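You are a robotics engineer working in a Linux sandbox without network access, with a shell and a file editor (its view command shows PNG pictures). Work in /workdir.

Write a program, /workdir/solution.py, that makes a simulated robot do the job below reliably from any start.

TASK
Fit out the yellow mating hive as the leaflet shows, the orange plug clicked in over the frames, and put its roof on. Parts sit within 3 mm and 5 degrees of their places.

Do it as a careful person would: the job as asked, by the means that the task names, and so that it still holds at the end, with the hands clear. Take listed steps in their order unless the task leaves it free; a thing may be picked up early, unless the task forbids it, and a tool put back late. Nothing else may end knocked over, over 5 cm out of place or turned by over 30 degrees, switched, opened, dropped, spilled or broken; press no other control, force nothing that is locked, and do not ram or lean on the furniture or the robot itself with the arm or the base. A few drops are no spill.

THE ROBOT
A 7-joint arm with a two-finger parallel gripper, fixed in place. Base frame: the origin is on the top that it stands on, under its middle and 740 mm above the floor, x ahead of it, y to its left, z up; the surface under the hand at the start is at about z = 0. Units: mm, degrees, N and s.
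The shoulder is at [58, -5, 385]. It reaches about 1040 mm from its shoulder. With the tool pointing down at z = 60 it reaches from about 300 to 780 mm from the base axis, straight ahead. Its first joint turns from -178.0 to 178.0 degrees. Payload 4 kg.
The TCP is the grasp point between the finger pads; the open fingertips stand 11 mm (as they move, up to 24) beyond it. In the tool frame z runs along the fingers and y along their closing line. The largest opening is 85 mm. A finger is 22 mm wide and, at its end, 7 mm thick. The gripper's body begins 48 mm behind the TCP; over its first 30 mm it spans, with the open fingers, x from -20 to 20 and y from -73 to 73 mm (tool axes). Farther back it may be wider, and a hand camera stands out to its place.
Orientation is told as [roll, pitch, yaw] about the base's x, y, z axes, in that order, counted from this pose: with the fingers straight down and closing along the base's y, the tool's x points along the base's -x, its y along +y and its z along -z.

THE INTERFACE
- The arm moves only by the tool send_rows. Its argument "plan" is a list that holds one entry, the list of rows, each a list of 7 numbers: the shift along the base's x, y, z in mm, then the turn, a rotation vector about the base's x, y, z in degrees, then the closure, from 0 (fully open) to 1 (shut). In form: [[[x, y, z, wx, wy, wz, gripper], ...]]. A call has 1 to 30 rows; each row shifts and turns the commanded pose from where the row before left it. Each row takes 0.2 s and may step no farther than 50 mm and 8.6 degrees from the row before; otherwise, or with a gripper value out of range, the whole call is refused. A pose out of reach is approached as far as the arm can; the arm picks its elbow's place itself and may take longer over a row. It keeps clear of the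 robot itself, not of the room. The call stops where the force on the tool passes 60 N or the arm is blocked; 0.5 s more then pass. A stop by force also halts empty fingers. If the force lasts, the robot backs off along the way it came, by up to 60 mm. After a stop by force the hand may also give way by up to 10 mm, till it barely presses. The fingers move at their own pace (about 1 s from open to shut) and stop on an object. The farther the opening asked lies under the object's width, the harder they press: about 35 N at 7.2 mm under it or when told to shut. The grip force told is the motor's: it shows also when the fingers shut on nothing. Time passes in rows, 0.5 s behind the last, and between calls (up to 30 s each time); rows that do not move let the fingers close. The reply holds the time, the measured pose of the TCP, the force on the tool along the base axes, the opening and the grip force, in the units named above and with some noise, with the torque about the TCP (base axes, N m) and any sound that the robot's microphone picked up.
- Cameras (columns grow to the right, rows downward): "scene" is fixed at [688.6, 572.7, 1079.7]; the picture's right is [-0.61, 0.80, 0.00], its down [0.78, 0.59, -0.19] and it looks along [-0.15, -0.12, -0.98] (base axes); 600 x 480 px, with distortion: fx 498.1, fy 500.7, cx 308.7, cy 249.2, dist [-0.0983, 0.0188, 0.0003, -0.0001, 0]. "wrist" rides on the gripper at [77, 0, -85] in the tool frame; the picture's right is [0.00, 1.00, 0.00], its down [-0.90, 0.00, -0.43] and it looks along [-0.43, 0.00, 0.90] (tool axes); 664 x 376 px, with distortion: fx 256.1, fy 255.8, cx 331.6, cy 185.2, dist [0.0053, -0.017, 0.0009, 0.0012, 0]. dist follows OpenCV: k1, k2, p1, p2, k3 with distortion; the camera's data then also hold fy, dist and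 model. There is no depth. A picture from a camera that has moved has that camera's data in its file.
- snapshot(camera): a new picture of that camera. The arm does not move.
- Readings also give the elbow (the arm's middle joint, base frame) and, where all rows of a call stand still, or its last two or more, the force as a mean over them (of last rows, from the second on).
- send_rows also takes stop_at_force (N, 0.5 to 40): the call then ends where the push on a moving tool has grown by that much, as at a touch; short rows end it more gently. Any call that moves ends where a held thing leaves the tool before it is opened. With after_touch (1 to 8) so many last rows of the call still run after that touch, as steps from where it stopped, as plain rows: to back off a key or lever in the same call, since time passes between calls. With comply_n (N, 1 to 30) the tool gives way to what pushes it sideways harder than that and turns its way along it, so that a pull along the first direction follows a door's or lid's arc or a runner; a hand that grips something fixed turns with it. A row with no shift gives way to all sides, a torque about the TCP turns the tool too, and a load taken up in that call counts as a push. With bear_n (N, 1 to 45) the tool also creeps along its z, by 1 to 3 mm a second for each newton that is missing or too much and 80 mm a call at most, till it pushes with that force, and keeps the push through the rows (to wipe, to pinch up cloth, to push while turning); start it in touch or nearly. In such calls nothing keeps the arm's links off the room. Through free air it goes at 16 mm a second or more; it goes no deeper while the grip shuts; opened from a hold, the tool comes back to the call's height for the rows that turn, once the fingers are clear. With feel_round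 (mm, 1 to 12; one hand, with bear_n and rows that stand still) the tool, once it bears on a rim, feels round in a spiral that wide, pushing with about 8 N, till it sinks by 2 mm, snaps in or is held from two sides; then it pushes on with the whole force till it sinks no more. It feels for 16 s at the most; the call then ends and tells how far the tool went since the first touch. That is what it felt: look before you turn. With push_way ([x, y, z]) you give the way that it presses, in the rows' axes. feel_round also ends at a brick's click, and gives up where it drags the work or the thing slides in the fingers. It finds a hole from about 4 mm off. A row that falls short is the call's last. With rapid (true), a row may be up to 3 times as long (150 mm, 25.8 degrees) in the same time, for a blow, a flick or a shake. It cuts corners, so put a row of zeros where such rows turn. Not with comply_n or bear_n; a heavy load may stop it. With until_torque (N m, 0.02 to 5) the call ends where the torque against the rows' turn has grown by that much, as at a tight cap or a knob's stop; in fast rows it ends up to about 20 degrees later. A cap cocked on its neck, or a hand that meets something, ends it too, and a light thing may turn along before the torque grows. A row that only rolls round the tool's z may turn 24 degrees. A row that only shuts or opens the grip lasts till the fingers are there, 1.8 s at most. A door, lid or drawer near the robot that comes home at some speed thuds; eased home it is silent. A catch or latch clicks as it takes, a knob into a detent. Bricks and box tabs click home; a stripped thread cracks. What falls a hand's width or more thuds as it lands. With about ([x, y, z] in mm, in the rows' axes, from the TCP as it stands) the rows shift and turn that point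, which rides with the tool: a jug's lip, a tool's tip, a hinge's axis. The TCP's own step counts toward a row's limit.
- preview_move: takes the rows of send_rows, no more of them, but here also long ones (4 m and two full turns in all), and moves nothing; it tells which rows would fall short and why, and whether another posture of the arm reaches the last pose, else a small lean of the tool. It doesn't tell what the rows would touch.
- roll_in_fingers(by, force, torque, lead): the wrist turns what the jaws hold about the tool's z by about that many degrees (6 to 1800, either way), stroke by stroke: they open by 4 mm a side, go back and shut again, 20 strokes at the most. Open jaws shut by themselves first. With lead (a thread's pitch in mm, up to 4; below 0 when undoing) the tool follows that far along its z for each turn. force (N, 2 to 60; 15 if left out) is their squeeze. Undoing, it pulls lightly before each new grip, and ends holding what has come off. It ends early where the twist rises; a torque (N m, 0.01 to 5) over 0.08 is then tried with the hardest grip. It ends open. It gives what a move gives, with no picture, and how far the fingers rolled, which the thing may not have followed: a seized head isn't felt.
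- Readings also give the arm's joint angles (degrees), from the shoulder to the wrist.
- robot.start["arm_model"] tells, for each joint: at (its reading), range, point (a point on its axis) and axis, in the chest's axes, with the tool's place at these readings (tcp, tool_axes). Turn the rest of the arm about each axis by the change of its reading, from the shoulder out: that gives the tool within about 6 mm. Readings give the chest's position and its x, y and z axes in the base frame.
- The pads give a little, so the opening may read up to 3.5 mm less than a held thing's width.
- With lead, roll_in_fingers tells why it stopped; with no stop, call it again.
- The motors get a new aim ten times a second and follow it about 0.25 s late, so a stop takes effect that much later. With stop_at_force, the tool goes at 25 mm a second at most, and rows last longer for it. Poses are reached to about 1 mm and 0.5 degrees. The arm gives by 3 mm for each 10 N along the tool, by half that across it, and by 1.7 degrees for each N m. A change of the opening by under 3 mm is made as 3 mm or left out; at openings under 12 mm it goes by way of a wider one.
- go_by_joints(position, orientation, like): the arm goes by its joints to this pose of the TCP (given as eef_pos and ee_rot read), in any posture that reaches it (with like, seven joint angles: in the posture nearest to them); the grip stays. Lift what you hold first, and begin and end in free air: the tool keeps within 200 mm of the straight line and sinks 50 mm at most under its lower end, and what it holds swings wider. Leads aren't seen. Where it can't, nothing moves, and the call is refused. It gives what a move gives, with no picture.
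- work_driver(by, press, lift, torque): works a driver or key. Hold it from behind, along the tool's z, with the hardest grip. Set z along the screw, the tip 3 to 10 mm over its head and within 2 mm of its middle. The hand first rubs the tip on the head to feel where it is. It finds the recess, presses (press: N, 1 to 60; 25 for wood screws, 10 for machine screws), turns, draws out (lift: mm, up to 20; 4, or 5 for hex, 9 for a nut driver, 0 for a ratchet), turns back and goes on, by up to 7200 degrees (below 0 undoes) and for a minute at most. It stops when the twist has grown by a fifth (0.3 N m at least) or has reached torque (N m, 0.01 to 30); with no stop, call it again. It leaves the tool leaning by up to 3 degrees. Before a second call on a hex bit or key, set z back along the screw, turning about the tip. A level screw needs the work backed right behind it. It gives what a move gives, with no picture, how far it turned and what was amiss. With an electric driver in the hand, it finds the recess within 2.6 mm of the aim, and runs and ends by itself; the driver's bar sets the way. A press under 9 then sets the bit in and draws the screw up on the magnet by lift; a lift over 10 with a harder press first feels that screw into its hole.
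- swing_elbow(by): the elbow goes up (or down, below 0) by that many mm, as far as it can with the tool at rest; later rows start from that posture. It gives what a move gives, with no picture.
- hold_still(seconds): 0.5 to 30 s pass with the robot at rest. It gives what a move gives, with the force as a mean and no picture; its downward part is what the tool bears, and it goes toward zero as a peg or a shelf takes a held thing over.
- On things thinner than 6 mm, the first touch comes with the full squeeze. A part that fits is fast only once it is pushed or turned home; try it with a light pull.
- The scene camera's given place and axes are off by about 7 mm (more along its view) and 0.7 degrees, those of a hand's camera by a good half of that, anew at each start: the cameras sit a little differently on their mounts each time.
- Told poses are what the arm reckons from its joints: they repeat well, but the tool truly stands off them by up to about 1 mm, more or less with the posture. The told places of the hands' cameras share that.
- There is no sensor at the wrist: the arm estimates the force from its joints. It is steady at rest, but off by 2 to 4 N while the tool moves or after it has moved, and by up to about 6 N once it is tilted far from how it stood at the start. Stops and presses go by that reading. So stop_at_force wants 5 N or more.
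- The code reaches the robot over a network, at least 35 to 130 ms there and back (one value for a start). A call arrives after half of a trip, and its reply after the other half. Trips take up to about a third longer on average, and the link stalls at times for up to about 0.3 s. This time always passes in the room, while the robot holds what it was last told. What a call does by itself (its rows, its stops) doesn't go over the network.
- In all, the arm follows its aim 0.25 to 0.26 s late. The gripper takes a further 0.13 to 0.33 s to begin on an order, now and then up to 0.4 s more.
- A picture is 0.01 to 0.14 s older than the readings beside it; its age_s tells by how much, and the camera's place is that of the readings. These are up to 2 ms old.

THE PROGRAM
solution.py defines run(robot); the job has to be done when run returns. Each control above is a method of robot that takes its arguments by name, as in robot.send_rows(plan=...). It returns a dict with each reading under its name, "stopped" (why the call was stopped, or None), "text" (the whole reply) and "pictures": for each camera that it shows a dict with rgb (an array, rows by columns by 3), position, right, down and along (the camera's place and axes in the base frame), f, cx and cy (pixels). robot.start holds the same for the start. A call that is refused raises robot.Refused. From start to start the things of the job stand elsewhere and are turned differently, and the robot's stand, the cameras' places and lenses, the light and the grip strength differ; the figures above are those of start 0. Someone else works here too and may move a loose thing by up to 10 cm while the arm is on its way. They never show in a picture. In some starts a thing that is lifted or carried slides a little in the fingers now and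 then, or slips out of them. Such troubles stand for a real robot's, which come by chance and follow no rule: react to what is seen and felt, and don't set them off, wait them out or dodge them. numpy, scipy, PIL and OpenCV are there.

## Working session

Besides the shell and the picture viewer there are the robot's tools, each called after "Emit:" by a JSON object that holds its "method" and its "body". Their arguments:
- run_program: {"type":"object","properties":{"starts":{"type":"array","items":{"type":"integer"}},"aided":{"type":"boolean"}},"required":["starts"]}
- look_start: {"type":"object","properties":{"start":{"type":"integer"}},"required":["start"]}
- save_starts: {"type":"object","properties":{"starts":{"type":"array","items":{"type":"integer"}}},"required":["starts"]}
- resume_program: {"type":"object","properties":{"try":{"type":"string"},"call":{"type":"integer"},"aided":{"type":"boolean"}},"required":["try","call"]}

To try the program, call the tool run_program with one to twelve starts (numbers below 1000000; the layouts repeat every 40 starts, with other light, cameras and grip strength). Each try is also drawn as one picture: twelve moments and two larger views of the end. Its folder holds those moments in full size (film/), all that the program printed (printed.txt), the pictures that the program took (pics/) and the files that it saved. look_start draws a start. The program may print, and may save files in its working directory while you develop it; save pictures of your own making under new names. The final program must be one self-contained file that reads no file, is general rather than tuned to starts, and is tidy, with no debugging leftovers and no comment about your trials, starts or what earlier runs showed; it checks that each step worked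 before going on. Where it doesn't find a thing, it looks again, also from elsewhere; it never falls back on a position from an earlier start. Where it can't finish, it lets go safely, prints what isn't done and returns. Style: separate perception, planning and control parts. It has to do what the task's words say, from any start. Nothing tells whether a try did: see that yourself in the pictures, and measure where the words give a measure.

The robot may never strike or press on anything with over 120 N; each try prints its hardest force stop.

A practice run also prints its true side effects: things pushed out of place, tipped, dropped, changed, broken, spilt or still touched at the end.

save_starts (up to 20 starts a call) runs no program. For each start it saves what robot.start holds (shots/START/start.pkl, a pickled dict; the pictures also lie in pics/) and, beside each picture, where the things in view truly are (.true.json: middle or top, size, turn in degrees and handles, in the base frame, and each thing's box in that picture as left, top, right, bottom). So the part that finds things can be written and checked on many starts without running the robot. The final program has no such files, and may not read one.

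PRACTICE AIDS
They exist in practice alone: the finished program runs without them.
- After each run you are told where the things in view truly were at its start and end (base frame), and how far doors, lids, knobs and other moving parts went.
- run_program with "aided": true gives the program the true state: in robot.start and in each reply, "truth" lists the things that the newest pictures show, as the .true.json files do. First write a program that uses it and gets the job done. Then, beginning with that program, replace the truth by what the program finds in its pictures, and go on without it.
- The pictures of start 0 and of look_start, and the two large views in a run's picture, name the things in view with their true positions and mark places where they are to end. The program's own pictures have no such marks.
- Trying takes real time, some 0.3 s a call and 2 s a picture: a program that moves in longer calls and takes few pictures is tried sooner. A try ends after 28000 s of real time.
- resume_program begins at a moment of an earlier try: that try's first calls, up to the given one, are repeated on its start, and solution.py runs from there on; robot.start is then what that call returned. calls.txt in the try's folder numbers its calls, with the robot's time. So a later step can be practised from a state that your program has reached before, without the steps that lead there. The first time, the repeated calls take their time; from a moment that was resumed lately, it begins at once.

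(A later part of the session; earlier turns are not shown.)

```bash
cd /workdir/dev; cat p6_control.py; cat dry.py; cat t38.py
```

```text
# =============================================================================
# Control: moving the arm, working the fingers, taking pictures
# =============================================================================

class Trouble(Exception):
    """A step has not gone as planned."""


class Dropped(Trouble):
    """The held thing has left the fingers."""


class Hopeless(Trouble):
    """Trying again would not help."""


def ramped_strides(length, top, gain):
    """The lengths of the rows of one call, which grow and shrink by `gain`, and cover at most this length."""
    for count in range(1, 31):
        rank = np.arange(1, count + 1)
        strides = np.minimum(gain * np.minimum(rank, rank[::-1]), top)
        if strides.sum() >= length:
            break
    return strides * min(length / strides.sum(), 1.0)


class Control:
    """The robot, commanded by poses. `aim` is the commanded pose, and `pose` the measured one."""

    def __init__(self, robot, hand):
        self.robot, self.hand, self.clicked = robot, hand, False
        self.note(robot.start)
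        self.aim = self.pose
        self.arm = Kinematics(robot.start["arm_model"], np.array(robot.start["chest position"]))
        self.cameras = {"wrist": Camera([3, 3, 3, 0.4, 0.4, 0.4]), "scene": Camera([8, 8, 12, 0.7, 0.7, 0.7])}
        self.closure = float(np.clip(1 - self.opening / 85, 0, 1))

    def note(self, reading):
        self.reading, self.hand.pose = reading, pose_of_reading(reading)
        self.clicked |= bool(re.search(r"heard:.*(snap|click)", reading.get("text") or ""))

    @property
    def pose(self):
        return self.hand.pose

    @property
    def posture(self):
        return np.array(self.reading["joint angles"], float)

    @property
    def opening(self):
        return self.reading["gripper_width"]

    def send(self, steps, **options):
        rows = [[float(value) for value in step] + [self.closure] for step in steps]
        self.note(self.robot.send_rows(plan=[rows], **options))
        stop = self.reading["stopped"] or ("out of reach" if "out of reach" in self.reading["text"] else "")
        self.aim = self.pose if stop else functools.reduce(nudged, steps, self.aim)
        if "left the tool" in stop:
            raise Dropped("it slipped out of the fingers")
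        return stop

    def feel(self, poses, stride=45.0, **options):
        """Move through the poses, starting and ending gently; why the move was stopped, if it was."""
        path = [self.aim] + list(poses)
        marks = np.cumsum([0] + [max(apart(a, b) * np.array([1, 5.5])) + 1e-6 for a, b in zip(path, path[1:])])
        stretch = max(np.hypot(*self.arm.wrist(pose)[:2]) for pose in path)
        gain, done, stop = np.interp(stretch, (560, 660), (12, 4)), 0.0, ""
        while done < marks[-1] - 1e-7 and not stop:
            places = done + np.cumsum(ramped_strides(marks[-1] - done, stride, gain))
            numbers = np.interp(places, marks, np.arange(len(path))) - 1e-9
            rows = [nudged(path[int(n)], n % 1 * difference(path[int(n) + 1], path[int(n)])) for n in numbers]
            done, stop = places[-1], self.send([difference(b, a) for a, b in zip([self.aim] + rows, rows)], **options)
        return stop

    def move(self, poses, stride=45.0):
        """Move through free air. If the outstretched arm stalls, it goes on from where it has got to."""
        for _ in range(4):
            path, idle = through([self.aim] + poses, 5), np.array(self.reading["force"])
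            stop = self.feel(poses, stride)
            if "blocked" not in stop or self.arm.slack(self.pose) > 60 or np.linalg.norm(self.reading["force"] - idle) > 15:
                break
            done = np.argmin([apart(self.pose, pose)[0] for pose in path])
            poses = [shift(*(self.pose - path[done])[:2, 3]) @ pose for pose in path[done:]]
        if not stop and apart(self.pose, poses[-1])[0] > 2:
            stop = self.send([np.zeros(6)])
            self.aim = self.pose
        if self.reading["stopped"] or apart(self.pose, poses[-1])[0] > 12:
            raise Trouble(f"the arm did not get through ({stop})")

    def settle(self, pose):
        """Move straight to a pose, and correct what is missing."""
        self.move([pose], 20)
        for _ in range(2):
            if not within(self.pose, pose, 0.3, 0.15):
                self.aim = self.pose
                self.move([pose])

    def press(self, most):
        """Push down ever harder, giving way to the sides, till something clicks or the force is reached."""
        idle = np.array(self.reading["force"])
        for _ in range(20):
            force = self.reading["force"] - idle
            if self.clicked or force[2] > most or self.send([np.r_[0.15 * force[:2], -1.5, 0, 0, 0]] * 2):
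                break

    def swing(self, posture):
        """Go by the joints to a posture in free air; whether the arm has found a way."""
        pose = self.arm.forward(posture[None])[0][0]
        try:
            self.note(self.robot.go_by_joints(position=pose[:3, 3].tolist(), like=posture.tolist(),
                                              orientation=angles_of_pose(pose).tolist()))
        except self.robot.Refused:
            return False
        self.aim = self.pose
        if self.reading["stopped"]:
            raise Trouble(f"the arm did not get through ({self.reading['stopped']})")
        return True

    def set_opening(self, opening):
        self.closure = float(np.clip(1 - opening / 85, 0, 1))
        self.send([np.zeros(6)])

    def look(self, name):
        self.send([np.zeros(6)])
        return self.view(name, self.robot.snapshot(camera=name)["pictures"][name])

    def view(self, name, picture):
        tool, opening = self.pose.copy(), round(min(self.opening, 85))
        if name == "wrist":
            axes = np.c_[picture["right"], picture["down"], picture["along"]]
            tool[:3, :3] = Rotation.from_matrix(axes @ WRIST_MOUNT[:3, :3].T).as_matrix()
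            self.hand.pose = tool
            return View(picture, self.cameras[name], [(finger_shape(opening), tool), (knuckle_shape(opening), tool)], tool)
        robot = [(finger_shape(opening), tool), (palm_shape(opening), tool), (STAND, np.eye(4)), (POLE, np.eye(4))]
        return View(picture, self.cameras[name], robot + self.arm.bodies(self.posture))
# dry run of the whole job: ideal arm, perception replaced by the truth.  dry.py start[:seed] ...
from tv import *
import core, types, traceback
class Refused(Exception): pass
class Fake:
    Refused=Refused
    def __init__(s,r):
        s.start=r; s.K=Kinematics(r['arm_model'],np.array(r['chest position'])); s.q=np.array(r['joint angles'],float); s.T=pose_of_reading(r); s.w=85.; s.block=0; s.ev=[]; s.t=0; s.text=''
    def read(s): 
        t,s.text=s.text,''
        return {'eef_pos':s.T[:3,3].tolist(),'ee_rot':angles_of_pose(s.T).tolist(),'joint angles':s.q.tolist(),'gripper_width':s.w,'force':np.zeros(3),'stopped':None,'text':t}
    def send_rows(s,plan,**k):
        for r in plan[0]:
            assert np.linalg.norm(r[:3])<=50 and np.linalg.norm(r[3:6])<=8.6,r
            s.T=nudged(s.T,np.array(r[:6])); q,ok=s.K.approach(s.q[None],s.T,4); s.q=q[0]; s.t+=.2
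            if not ok[0] or s.K.margin(s.q)<-5:
                if not (s.ev and s.ev[-1].startswith('LIMIT')): s.ev.append('LIMIT'+str(s.q.round())+''.join(x.name[:6]+'.' for x in traceback.extract_stack()[-6:-3]))
                for _ in range(30): s.q=s.K.approach(np.clip(s.q,s.K.low+2,s.K.high-2)[None],s.T,2)[0][0]
            s.w=max(85*(1-r[6]),s.block)
        s.t+=.7; return s.read()
    def go_by_joints(s,position,orientation,like):
        like=np.array(like); p=s.W.router().plain(s.q,like)
        s.ev.append(('swing' if p else 'REFUSED')+('*' if s.W.held else ''))
        if not p: raise Refused('no')
        s.q=like; s.T=pose_of_reading(dict(eef_pos=position,ee_rot=orientation)); s.t+=6; return s.read()
def track(s,v,t):
    t.sure|=v.tool is not None; return True
Kit.track=track; Kit.gauge=lambda s,v,t:True; Kit.learn=Kit.update=lambda *a,**k:None
Kit.find=lambda s,v,t,*a:Fit(1,100,t.pose); Kit.plausible=lambda *a:True
Control.look=lambda s,n:types.SimpleNamespace(tool=s.pose.copy() if n=='wrist' else None)
def survey(s):
    vs=[]
    for d in (300,240,240): vs.append(s.visit(s.kit.hive.centre,d,vs))
    s.kit.hive.sure=True; s.kit.mark_bench()
Worker.survey=survey
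def press(s,most): s.clicked=True
Control.press=press
_pinch,_regain,_shunt,_lay,_let,_free=Worker.pinch,Worker.regain,Worker.shunt,Worker.lay_down,Worker.let_go,Worker.free
def pinch(s,t,p):
    R=s.control.robot; so=s.control.set_opening
    def o(x): R.block=p.grip.width if x==0 else 0; so(x)
    s.control.set_opening=o
    try: return _pinch(s,t,p)
    finally: del s.control.set_opening
def let(s,*a): s.control.robot.block=0; return _let(s,*a)
def regain(s,e):
    s.control.robot.ev.append(f'TROUBLE({e})'); _regain(s,e); s.control.robot.block=0
    if sum(x.startswith('TROUBLE') for x in s.control.robot.ev)>3: raise Hopeless('gave up')
def shunt(s,f): s.control.robot.ev.append('shunt'); r=_shunt(s,f); s.control.robot.block=0; return r
def lay(s,*a): s.control.robot.ev.append('stage'); return _lay(s,*a)
Worker.pinch,Worker.regain,Worker.shunt,Worker.lay_down,Worker.let_go=pinch,regain,shunt,lay,let
def make(i,seed=0):
    k,K,r=true_kit(i); R=Fake(r); w=Worker(R); R.W=w; rng=np.random.default_rng([seed,i])
    for a,b in zip(w.kit.things[:9],k.things[:9]):
        if b.known: a.pose=b.pose
    if seed:
        w.kit.mark_bench()
        for t in (w.kit.hive,w.kit.feeder,w.kit.board,w.kit.roof,w.kit.gate,w.kit.plug,w.kit.rack):
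            if t.known and rng.random()<.35:
                for _ in range(30):
                    P=shift(*carry(turn(z=rng.uniform(0,360)),(rng.uniform(20,100),0,0)))@turned_about(t.pose,t.centre,z=rng.uniform(-15,15))
                    c=carry(P,t.shape.centre)
                    if np.hypot(*c[:2])<max(np.hypot(*t.centre[:2])+10,600) and clearance(carry(P,w.kit.laden(t).skin(8)),w.kit.obstacles(t),20.,False)>15 and w.kit.inland(c)>min(30,w.kit.inland(t.centre)-30): t.pose=P; break
    return w,R
def go(w,R,tag):
    out=''; t0=time.time()
    for name,step in w.steps():
        t=getattr(w.kit,name.split()[-1],None)
        if isinstance(t,Thing) and not t.known: t.carrier=w.kit.hive; f=[f for f in fittings_of(w.kit) if f.thing is t][0]; t.carrier,t.local,t.sure=f.base,f.seat,True; out+=f' |{name} unknown'; continue
        R.ev=[]; t1=time.time()
        try: step()
        except Trouble as e: out+=f' |{name} FAIL {e} {R.ev}'; break
        ev=[e for e in R.ev if e!='swing']
        if ev or time.time()-t1>20: out+=f' |{name} {" ".join(ev)} {time.time()-t1:.0f}s'
    print(f'{tag} [{time.time()-t0:.0f}s]',out,flush=True)
if __name__=='__main__':
    import os; seed=int(os.environ.get('SEED',0))
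    for i in map(int,sys.argv[1:]): go(*make(i,seed),i)
from dry import *
i=int(sys.argv[1]); w,R=make(i); tta=Worker.travel_to_any
def f(s,goals):
    try: return tta(s,goals)
    except Trouble:
        c=s.control; r=s.router(); end,onward=goals[0]
        print([x.name for x in traceback.extract_stack()[-5:-1]],c.posture.round(),c.pose[:3,3].round(),'->',end[:3,3].round(),end[:3,2].round(2),len(goals),len(onward),'free',round(r.free([end])),round(c.arm.slack(end)), 'aloft',r.aloft(c.pose,250)[2,3]-c.pose[2,3])
        for hub in (r.hub(end),c.pose):
            P=c.arm.postures(hub); ok=[p for p in P if r.arm_room(p[None])>5]; ways=list(itertools.islice(r.ways(hub,end),6)); print('  hub',hub[:3,3].round(),len(P),len(ok),'ways',len(ways))
            if ways and ok:
                ps=sum(ways[0],[]); n=len(ps); ps+=through([end,*onward]); paths,sound=c.arm.follow(np.array(ok),ps); print('     ',n,len(ps),paths.shape[1],sound.sum(),[round(r.arm_room(p)) for p in paths[sound]])
        raise Hopeless('x')
Worker.travel_to_any=f
if sys.argv[2]=='plug':
    for x in fittings_of(w.kit)[:-2]: x.thing.carrier,x.thing.local,x.thing.sure=x.base,x.seat,True
go(w,R,i)
```

```bash
cd /workdir/dev; cat p7_job.py
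```

```text
# =============================================================================
# The job: looking, taking, placing, and the steps of the leaflet
# =============================================================================

HANG, ROOF_SEAT = 107.8, 101.5  # heights in the hive of the frames' tops and of the roof's lower edge

# A part, the thing that takes it, its seat there, and the places relative to that thing at which it may be let go.
# The first look at the two is taken from one of the `peeks`: steps to the side, along the closing line and along
# the base's y. `sight` tells whether the wrist camera, at a point in the part's frame, sees the part go in.
# `leeway` is how far off the part may seem: most seats hold their parts more closely than a picture can tell.
Fitting = collections.namedtuple("Fitting", "thing base seat places peeks sight leeway",
                                 defaults=[[(0, 0)], lambda camera: True, 4.0])


def fittings_of(kit):
    """The leaflet's steps."""
    def either_way(thing, seat, entry, low, *more):
        return Fitting(thing, kit.hive, seat, [Place(seat @ twin, entry, low) for twin in thing.twins], *more)

    # The gate is let go with its foot against the wall, a little way into its guides, and slides home.
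    slots = [Place(shift(GATE_X, -74.2, GUIDE_TOP - depth) @ turn(x=np.degrees(0.8 / depth)),
                   RIM + 11 - GUIDE_TOP + depth, depth + 7, 12 / depth) for depth in (22, 17, 13, 10, 7)]
    hole = shift(HOLE_X, 0, 6)
    return [
        Fitting(kit.gate, kit.hive, shift(GATE_X, -74.5, FLOOR) @ turn(x=1.2), slots, [(0, -8)], lambda camera: camera[1] < -8),
        either_way(kit.feeder, shift(FEEDER_X, 0, FLOOR), 116, 85),
        either_way(kit.excluder, shift(EXCLUDER_X, 0, HANG), 114, 21),
        *[either_way(frame, shift(x, 0, HANG), 105, 21) for frame, x in zip(kit.frames, FRAME_X[::-1])],
        either_way(kit.board, shift(z=HANG), 25, 11, [(-50, 0), (50, 0)], lambda camera: camera[2] > 75, 3.2),
        Fitting(kit.plug, kit.board, hole, [Place(hole @ turn(z=yaw), 34, 23) for yaw in range(0, 360, 30)],
                [(-45, 0), (45, 0)], lambda camera: camera[2] > 60),
        either_way(kit.roof, shift(z=ROOF_SEAT), 45, 36, [(-130, 0), (130, 0)], lambda camera: camera[2] > 110, 2.5)]


def nearest_seat(fitting):
    """Of the ways in which a part can sit in its seat, the one that is nearest to how it is turned."""
    seats = [fitting.seat @ twin for twin in fitting.thing.twins]
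    return min(seats, key=lambda seat: apart(fitting.base.pose @ seat, fitting.thing.pose)[1])


class Worker:
    def __init__(self, robot):
        self.kit = Kit()
        self.control = Control(robot, self.kit.hand)
        self.planner = Planner(self.control.arm, self.kit)
        self.held, self.plan = None, None
        self.goal = None  # the tool pose that the hand is making for
        self.home = np.eye(4)  # where the hive belongs, in its own frame

    # ---- getting about

    def router(self):
        load = self.held and (self.held.shape, self.held.local)
        return Router(self.control.arm, self.kit.obstacles(self.kit.hand), min(self.control.opening, 85), load)

    def follow(self, route):
        for leg in route[1]:
            if apart(self.control.pose, leg[-1])[0] > 1 or len(leg) > 1:
                self.control.move(leg)

    def travel(self, end, onward=()):
        """Go through free air to a pose, in a posture from which the arm can follow the poses onward."""
        self.travel_to_any([(end, onward)])

    def travel_to_any(self, goals):
        """Go to one of the first (pose, poses onward), if possible without a change of posture; its number."""
        control, router = self.control, self.router()
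        for number, (end, onward) in enumerate(goals[:12]):
            route = router.route(control.posture[None], control.pose, end, onward)
            if route:
                self.follow(route)
                return number
        route = router.route(control.posture[None], control.pose, router.hub(control.pose))
        if route:
            self.follow(route)
        else:
            control.feel([router.aloft(control.pose, 300)], 15)
        if router.aloft(control.pose, 250)[2, 3] < control.pose[2, 3] + 1:
            for number, (end, onward) in enumerate(goals[:20]):
                for stations, route in router.swings(control.posture, (router.hub(end), control.pose), end, onward):
                    if all(map(control.swing, stations)):
                        self.follow(route)
                        return number
        raise Trouble("there is no free way")

    # ---- looking

    def visit(self, target, distance, earlier=()):
        """Take a picture of a point with the wrist camera, from elsewhere than the earlier ones."""
        poses = self.planner.vantages(target, distance, self.control.pose, [view.tool for view in earlier])
        self.travel_to_any([(pose, ()) for pose in poses])
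        return self.control.look("wrist")

    def calibrate(self, scene):
        """Calibrate both cameras on the hive, which the scene camera has found; whether that has worked."""
        kit, views, sightings = self.kit, [scene], [self.kit.hive.pose]
        for distance in (300, 240, 240):
            views.append(self.visit(kit.hive.centre, distance, views[1:]))
            found = kit.sight_hive(views[-1])
            if found.share < 0.6:
                return False
            sightings.append(found.pose)
            kit.hive.pose = upright(found.pose)
        kit.hive.pose = sightings[0]
        if kit.calibrate(views, sightings):
            for view in views[1:]:
                kit.learn(view)
            kit.update(scene)
            kit.update(self.control.look("scene"))
        return kit.hive.sure

    def survey(self):
        """Find the things and calibrate the cameras; the arm moves out of the way where that fails."""
        kit, control = self.kit, self.control
        for side in (-25, 50, -25, -25, None):
            scene = control.look("scene")
            kit.update(scene)
            if kit.hive.known and self.calibrate(scene):
                break
            if side is None:
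                raise Hopeless("the hive is not to be seen")
            for camera in control.cameras.values():
                camera.reset()
            hub = self.router().hub(control.pose)
            control.feel(through([control.pose, hub, turned_about(hub, control.arm.shoulder, z=side)]))
        for thing in kit.loose():
            if not thing.known and thing is not kit.rest:
                self.hunt(thing)
        kit.mark_bench()

    def review(self, view, target):
        """Bring a thing up to date, and what stands near it, but for the parts that have been fitted."""
        kit, centre = self.kit, target.centre
        for thing in kit.things:
            near = thing.known and thing.shape.distance(carry(inverse(thing.pose), [centre]))[0] < 90
            if near and (thing is target or not thing.rides(kit.hive)) and kit.track(view, thing) is False:
                thing.doubt()
        kit.learn(view)

    def inspect(self, thing):
        """Find a thing on the table in a close picture, or lose it."""
        views = []
        while len(views) < 2 and not thing.sure and thing.levelled(thing.pose) is not None:
            views.append(self.visit(thing.centre, 170 + thing.shape.radius, views))
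            like = thing.levelled(thing.pose) if thing is self.kit.hive else None
            found = self.kit.find(views[-1], thing, (thing.centre[:2], 130), like)
            if found.share > 0.55 and (thing not in self.kit.parts or self.kit.plausible(thing, found.pose)):
                thing.pose, thing.sure = found.pose, True
                self.review(views[-1], thing)
        if not thing.sure:
            thing.lose()

    def examine(self, site, thing):
        """Look at a place from several sides, till a lost part is found there."""
        kit, views = self.kit, []
        while len(views) < 5 and not thing.known:
            views.append(self.visit(np.r_[site, 50], 290, views))
            for other in kit.standing():
                kit.track(views[-1], other)
            kit.learn(views[-1], but=(YELLOW, LINER))
            if len(views) >= 3:
                kit.recover(views, site)
        for view, other in itertools.product(views, kit.standing()):
            if not other.sure:
                kit.track(view, other)

    def hunt(self, thing):
        """Look for a lost thing: round its last place, where the scene camera shows its colours, then all over."""
        kit = self.kit
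        middle = (kit.hive.pose if kit.hive.known else kit.hive.last)[:3, 3] * (1, 1, 0)
        if thing in kit.parts and thing.last is not None:
            sites = []
            for pose in thing.hints[::-1]:
                site = carry(pose, thing.shape.centre)[:2]
                if not thing.known and all(np.linalg.norm(site - other) > 150 for other in sites):
                    sites.append(site)
                    self.examine(site, thing)
            if not thing.known:
                self.control.feel([self.router().hub(self.control.pose)])
                pose = kit.quest([self.control.look("scene")], thing, middle[:2], 600).best([])[0]
                if kit.inland(pose[:2, 3]) > -150:
                    self.examine(carry(pose, thing.shape.centre)[:2], thing)
        for back, aside in ((None, None), (250, 200), (250, -200), (0, 250), (-150, 0), (0, -250)):
            if thing.known:
                return
            if back is None:
                kit.spot(self.control.look("scene"), thing)
            else:
                site = middle - back * unit(middle) + aside * np.cross(UP, unit(middle))
                kit.spot(self.visit(site, 430), thing, (site[:2], 380))
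            if thing.known:
                self.inspect(thing)

    def locate(self, thing):
        """Make sure of where a part is, and of what is round it."""
        kit = self.kit
        kit.update(self.control.look("scene"))
        for other in dict.fromkeys([thing.carrier or thing, kit.hive] + kit.things):
            needed = other in (thing.carrier or thing, kit.hive)
            if needed and other.known and not other.sure:
                self.inspect(other)
            if not other.known and other.carrier is None and (needed or other.last is not None):
                self.hunt(other)
                other.last = other.last if needed else None
        if not thing.known or not kit.hive.known:
            raise Trouble(f"the {(thing if kit.hive.known else kit.hive).name} is not to be seen")

    def seated(self, fitting):
        thing, base = fitting.thing, fitting.base
        if thing is self.kit.plug and thing.carrier is base and self.control.clicked:
            return True
        return thing.known and thing.sure and base.known \
            and np.less(thing.offset(thing.pose, base.pose @ fitting.seat), (fitting.leeway, 4.8)).all()

    def verify(self, *fittings):
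        """Measure parts that should be in their seats, looking from elsewhere where they do not seem to be."""
        kit, views = self.kit, []
        target = np.mean([carry(fitting.base.pose @ fitting.seat, fitting.thing.shape.centre) for fitting in fittings], 0)
        for fitting in fittings:
            fitting.thing.sure = False
        for number in range(3):
            open_ones = [fitting for fitting in fittings if not self.seated(fitting)]
            if not open_ones:
                return
            views.append(self.visit(target, 230, views) if number or len(fittings) > 1 else self.control.look("wrist"))
            if kit.track(views[-1], kit.hive) is not False:
                for fitting in open_ones:
                    kit.track(views[-1], fitting.thing)
        for fitting in fittings:
            if not fitting.thing.sure:
                fitting.thing.doubt()

    # ---- taking and placing

    def pinch(self, thing, plan):
        """Close the fingers on a thing; False if it, or what is round it, is no longer where the plan has it."""
        kit, control, way = self.kit, self.control, plan.taking.way
        tool = self.goal = plan.start @ plan.grip.before
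        control.set_opening(plan.taking.opening)
        self.travel(raised(tool, HOVER, way), [tool, raised(tool, HOVER, way)] + plan.onward)
        before = [(other, other.pose) for other in kit.things if other.known]
        self.review(control.look("wrist"), thing)
        if thing.known and not thing.sure:
            thing.doubt()
        if not thing.sure or not all(other.known and within(other.pose, pose, 8, 6) for other, pose in before):
            return False
        tool = thing.pose @ plan.grip.before
        control.settle(raised(tool, 35, way))
        if not control.feel([tool], 5, stop_at_force=8):
            control.settle(tool)
        if within(control.pose, tool, 3, 3):
            control.set_opening(0)
            if -min(4.5, 0.8 * plan.grip.width) < control.opening - plan.grip.width < 2.5:
                return True
            control.set_opening(plan.taking.opening)
        control.move([raised(control.pose, HOVER, way)], 15)
        thing.doubt()
        raise Trouble(f"the {thing.name} could not be gripped")

    def lift(self, thing, plan):
        self.held, self.plan = thing, plan._replace(start=thing.pose)
        thing.carrier, thing.local = self.kit.hand, inverse(plan.grip.tool)
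        self.control.move([raised(self.control.aim, HOVER, plan.taking.way)], 10)
        self.goal = plan.place.pose @ plan.grip.tool

    def shunt(self, fitting):
        """Slide the hive by its rim, well within what counts as its place, so that a part can be fitted."""
        control, hive = self.control, self.kit.hive
        plan = self.planner.shunt(fitting, hive.pose @ self.home)
        if plan is None:
            raise Hopeless(f"the {fitting.thing.name} cannot be brought to its place")
        if not self.pinch(hive, plan):
            return
        home = hive.pose @ self.home
        with contextlib.suppress(Dropped):
            for _ in range(3):
                grip = inverse(hive.pose) @ control.pose
                lag = shift(*(control.aim - control.pose)[:2, 3])
                stop = control.feel([lag @ plan.place.pose @ grip], 4, stop_at_force=30)
                hive.pose = control.pose @ inverse(grip)
                if not self.kit.track(control.look("wrist"), hive) or stop or within(hive.pose, plan.place.pose, 3, 3):
                    break
        control.set_opening(plan.leaving.opening + 8)
        control.aim = control.pose
        control.move([raised(control.pose, HOVER)], 10)
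        hive.sure = False
        self.inspect(hive)
        self.home = inverse(hive.pose if hive.known else hive.last) @ home

    def gauge(self, base=None):
        """Measure the held part and the thing that takes it in one picture; what `track` says of that thing."""
        view = self.control.look("wrist")
        if not self.kit.gauge(view, self.held) and self.control.opening < max(self.plan.grip.width - 5, 1):
            raise Dropped(f"the {self.held.name} is no longer in the fingers")
        self.kit.learn(view)
        if base is None:
            return None
        seen = self.kit.track(view, self.kit.hive)
        return seen if base is self.kit.hive else self.kit.track(view, base)

    def let_go(self, opening, carrier, way=UP):
        control = self.control
        control.set_opening(opening)
        self.held.ride(carrier)
        self.held.sure, self.held = False, None
        control.move([raised(control.pose, HOVER, way)], 10)

    def lay_down(self, pose, opening, way=UP):
        """Set the held thing down in a pose."""
        control, thing = self.control, self.held
        self.travel(raised(pose, 30, way) @ inverse(thing.local), [pose @ inverse(thing.local)])
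        self.gauge()
        tool = pose @ inverse(thing.local)
        control.settle(raised(tool, 30, way))
        if not control.feel([raised(tool, 6, way)], 4, stop_at_force=8):
            control.feel([raised(tool, -1.5)], 1.5, stop_at_force=6)
        self.let_go(opening, None, way)
        if within(thing.pose, pose, 5, 5):
            thing.pose = pose
        if thing.levelled(thing.pose) is None:
            thing.doubt()

    def holding(self, fitting, height=0.0, aside=(0, 0, 0)):
        """The tool pose that has the held part over its place."""
        return shift(*aside) @ raised(fitting.base.pose @ self.plan.place.local, height) @ inverse(self.held.local)

    def approach(self, fitting):
        """Bring the held part near its place, to where one picture shows both."""
        kit, control, base, place = self.kit, self.control, fitting.base, self.plan.place
        tool, router = functools.partial(self.holding, fitting), self.router()
        asides = [a * unit(tool()[:3, 1] * (1, 1, 0)) + b * base.pose[:3, 1] for a, b in fitting.peeks]
        asides.sort(key=lambda aside: -min(control.arm.slack(tool(place.entry, aside)),
                                           4 * router.free([tool(place.entry, aside)])))
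        asides, checked = asides + [(0, 0, 0)], False
        for _ in range(5):
            aim = tool()
            if not within(control.pose, tool(place.entry, asides[0]), 15, 8):
                goals = [(tool(place.entry, aside), [tool(place.low), aim]) for aside in asides]
                asides.insert(0, asides.pop(self.travel_to_any(goals)))
            control.settle(tool(place.entry, asides[0]))
            seen = self.gauge(base)
            if not (seen or seen is None and checked):
                control.move([router.aloft(control.pose, 230)])
                kit.update(control.look("scene"))
                kit.track(self.visit(kit.hive.centre, 330), kit.hive)
                checked = kit.hive.sure
            elif within(tool(), aim, 4, 2.5):
                return control.settle(tool(place.entry, asides[0]))
        raise Trouble(f"the {base.name} is not to be seen under the {self.held.name}")

    def insert(self, fitting):
        """Lower the held part into its place, measuring both on the way, and let it go."""
        kit, control, thing, base, place = self.kit, self.control, self.held, fitting.base, self.plan.place
        tool, bearing = functools.partial(self.holding, fitting), base.pose[:3, 1] * 1.5 * (thing is kit.gate)
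        self.approach(fitting)
        for _ in range(4):
            if not control.feel([tool(place.low)], 5, stop_at_force=8):
                self.gauge(base)
                control.settle(tool(place.low))
                if not control.feel([tool(place.low - 4, bearing), tool(min(place.low - 4, 25), bearing)], 3,
                                    stop_at_force=7):
                    control.feel([tool(-1.5, bearing)], 1.5, stop_at_force=7)
                self.gauge(base)
                missing = (control.pose - tool())[:3, 3]
                if np.hypot(*missing[:2]) < 2.5 and missing[2] < 3.5 and apart(control.pose, tool())[1] < 4:
                    self.let_go(self.plan.leaving.opening, base)
                    thing.hints.append(thing.pose)
                    thing.local = thing.seat = nearest_seat(fitting)
                    return
            control.move([raised(control.pose, 12)])
            self.gauge(base)
            control.settle(tool(max((control.pose - tool())[2, 3], place.low)))
        raise Trouble(f"the {thing.name} does not go in")

    def put_back(self):
        """Set the held thing down where it was taken, or else on whatever is under it."""
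        control, plan = self.control, self.plan
        control.feel([self.router().aloft(control.pose, 137)], 5, stop_at_force=15)
        try:
            self.lay_down(plan.start, plan.taking.opening, plan.taking.way)
        except Dropped:
            raise
        except Trouble:
            control.feel([raised(control.pose, -self.held.centre[2])], stop_at_force=6)
            control.set_opening(plan.taking.opening)

    def regain(self, trouble):
        """Get the hand empty and clear after a trouble."""
        if not isinstance(trouble, Dropped):
            self.planner.failures += [self.goal] * (self.goal is not None)
            if self.held is not None:
                with contextlib.suppress(Dropped):
                    self.put_back()
        if self.held is not None:
            self.held.doubt()
            self.held = None
        self.control.feel([self.router().aloft(self.control.pose, 150)])

    def persist(self, move, *arguments):
        """Make a move again and again while it returns False or meets with trouble."""
        trouble = Trouble("the parts do not stay in their places")
        for _ in range(20):
            try:
                self.goal = None
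                if move(*arguments) is not False:
                    return
            except Hopeless:
                raise
            except Trouble as error:
                trouble = error
                self.regain(error)
        raise trouble

    # ---- the steps

    def bring(self, fitting, plan):
        """Carry out a plan that takes a part to its seat or to the table."""
        if self.pinch(fitting.thing, plan):
            fitting.thing.hints = [fitting.thing.pose, fitting.base.pose @ fitting.seat]
            self.lift(fitting.thing, plan)
            if plan.place.local is None:
                self.lay_down(plan.place.pose, plan.leaving.opening)
            else:
                self.insert(fitting)
                self.verify(fitting)

    def free(self, fitting):
        """Get a part out into the open."""
        thing, control = fitting.thing, self.control
        plan = self.planner.clear_away(thing)
        if plan:
            return self.bring(fitting, plan)
        stroke = self.planner.rake(thing, control.pose)
        if stroke is None:
            raise Hopeless(f"the {thing.name} cannot be got at")
        start, end = stroke
        self.goal = start
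        control.set_opening(0)
        self.travel(raised(start, HOVER), [start, end])
        control.settle(raised(start, 12))
        control.feel([raised(start, -10)], 1.5, stop_at_force=5)
        control.feel([shift(*(end - start)[:3, 3]) @ control.pose], 5, bear_n=3)
        control.move([raised(control.pose, HOVER)], 10)
        control.set_opening(60)
        thing.lose()

    def advance(self, fitting, later):
        """One move towards getting a part into its seat; parts that have fallen over the hive come away first."""
        thing, planner = fitting.thing, self.planner
        self.locate(thing)
        if self.seated(fitting):
            return thing.ride(fitting.base, nearest_seat(fitting))
        strays = [other for other in later if self.kit.over_hive(other.thing) and not self.seated(other)]
        if strays:
            return self.free(max(strays, key=lambda other: other.thing.centre[2]))
        plan, over_hive = planner.choose(fitting, thing.handles), self.kit.over_hive(thing)
        if plan is None and (over_hive or thing.astray):
            plan = planner.choose(fitting, thing.handles + thing.spares)
        if plan:
            return self.bring(fitting, plan)
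        if over_hive or thing.astray and planner.givers(thing, *planner.seats(fitting))[0]:
            return self.free(fitting)
        return self.shunt(fitting)

    def complete(self, fittings):
        """Whether these parts all sit in their seats; if not, a move is made towards that."""
        missing = [fitting for fitting in fittings if not self.seated(fitting)]
        if missing:
            self.advance(missing[0], missing[1:])
        return not missing

    def press_plug(self):
        """Press on the plug's head with the shut fingertips."""
        plug, control = self.kit.plug, self.control
        control.set_opening(0)
        pokes = self.planner.pokes(carry(plug.pose, (0, 0, 16)), control.pose, self.kit.obstacles())
        self.travel_to_any([(raised(tool, 40), [raised(tool, -5)]) for tool in pokes])
        tool = self.goal = raised(control.aim, -40)
        control.settle(raised(tool, 10))
        control.feel([raised(tool, -4)], 1.5, stop_at_force=6)
        control.press(52)
        control.move([raised(tool, 70)])
        control.set_opening(60)

    def fit_plug(self, fittings):
        self.control.clicked = False
        for _ in range(4):
            self.persist(self.complete, fittings)
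            if not self.control.clicked:
                self.persist(self.press_plug)
            self.persist(self.verify, *fittings[-2:])
            if self.control.clicked:
                return
        raise Trouble("the plug does not click in")

    def recheck(self, fittings):
        """Before the hive is covered, put right what has been disturbed in it."""
        self.persist(self.verify, *fittings[1:])
        self.persist(self.complete, fittings)

    def withdraw(self):
        self.control.feel([self.router().aloft(self.control.pose, 260)])

    def steps(self):
        """The steps of the job, as (name, function)."""
        kit, fittings = self.kit, fittings_of(self.kit)
        steps = [("survey", functools.partial(self.persist, self.survey))]
        for count, fitting in enumerate(fittings):
            if fitting.thing is kit.board:
                steps.append(("check of the inside", functools.partial(self.recheck, fittings[:count])))
            step = self.fit_plug if fitting.thing is kit.plug else functools.partial(self.persist, self.complete)
            steps.append((fitting.thing.name, functools.partial(step, fittings[:count + 1])))
        return steps


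def run(robot):
    worker = Worker(robot)
    steps = worker.steps()
    for number, (_, step) in enumerate(steps):
        try:
            step()
        except (Trouble, robot.Refused) as trouble:
            print(f"Stopped: {trouble}. Not done: {', '.join(name for name, _ in steps[number:])}.")
            break
    worker.withdraw()
```

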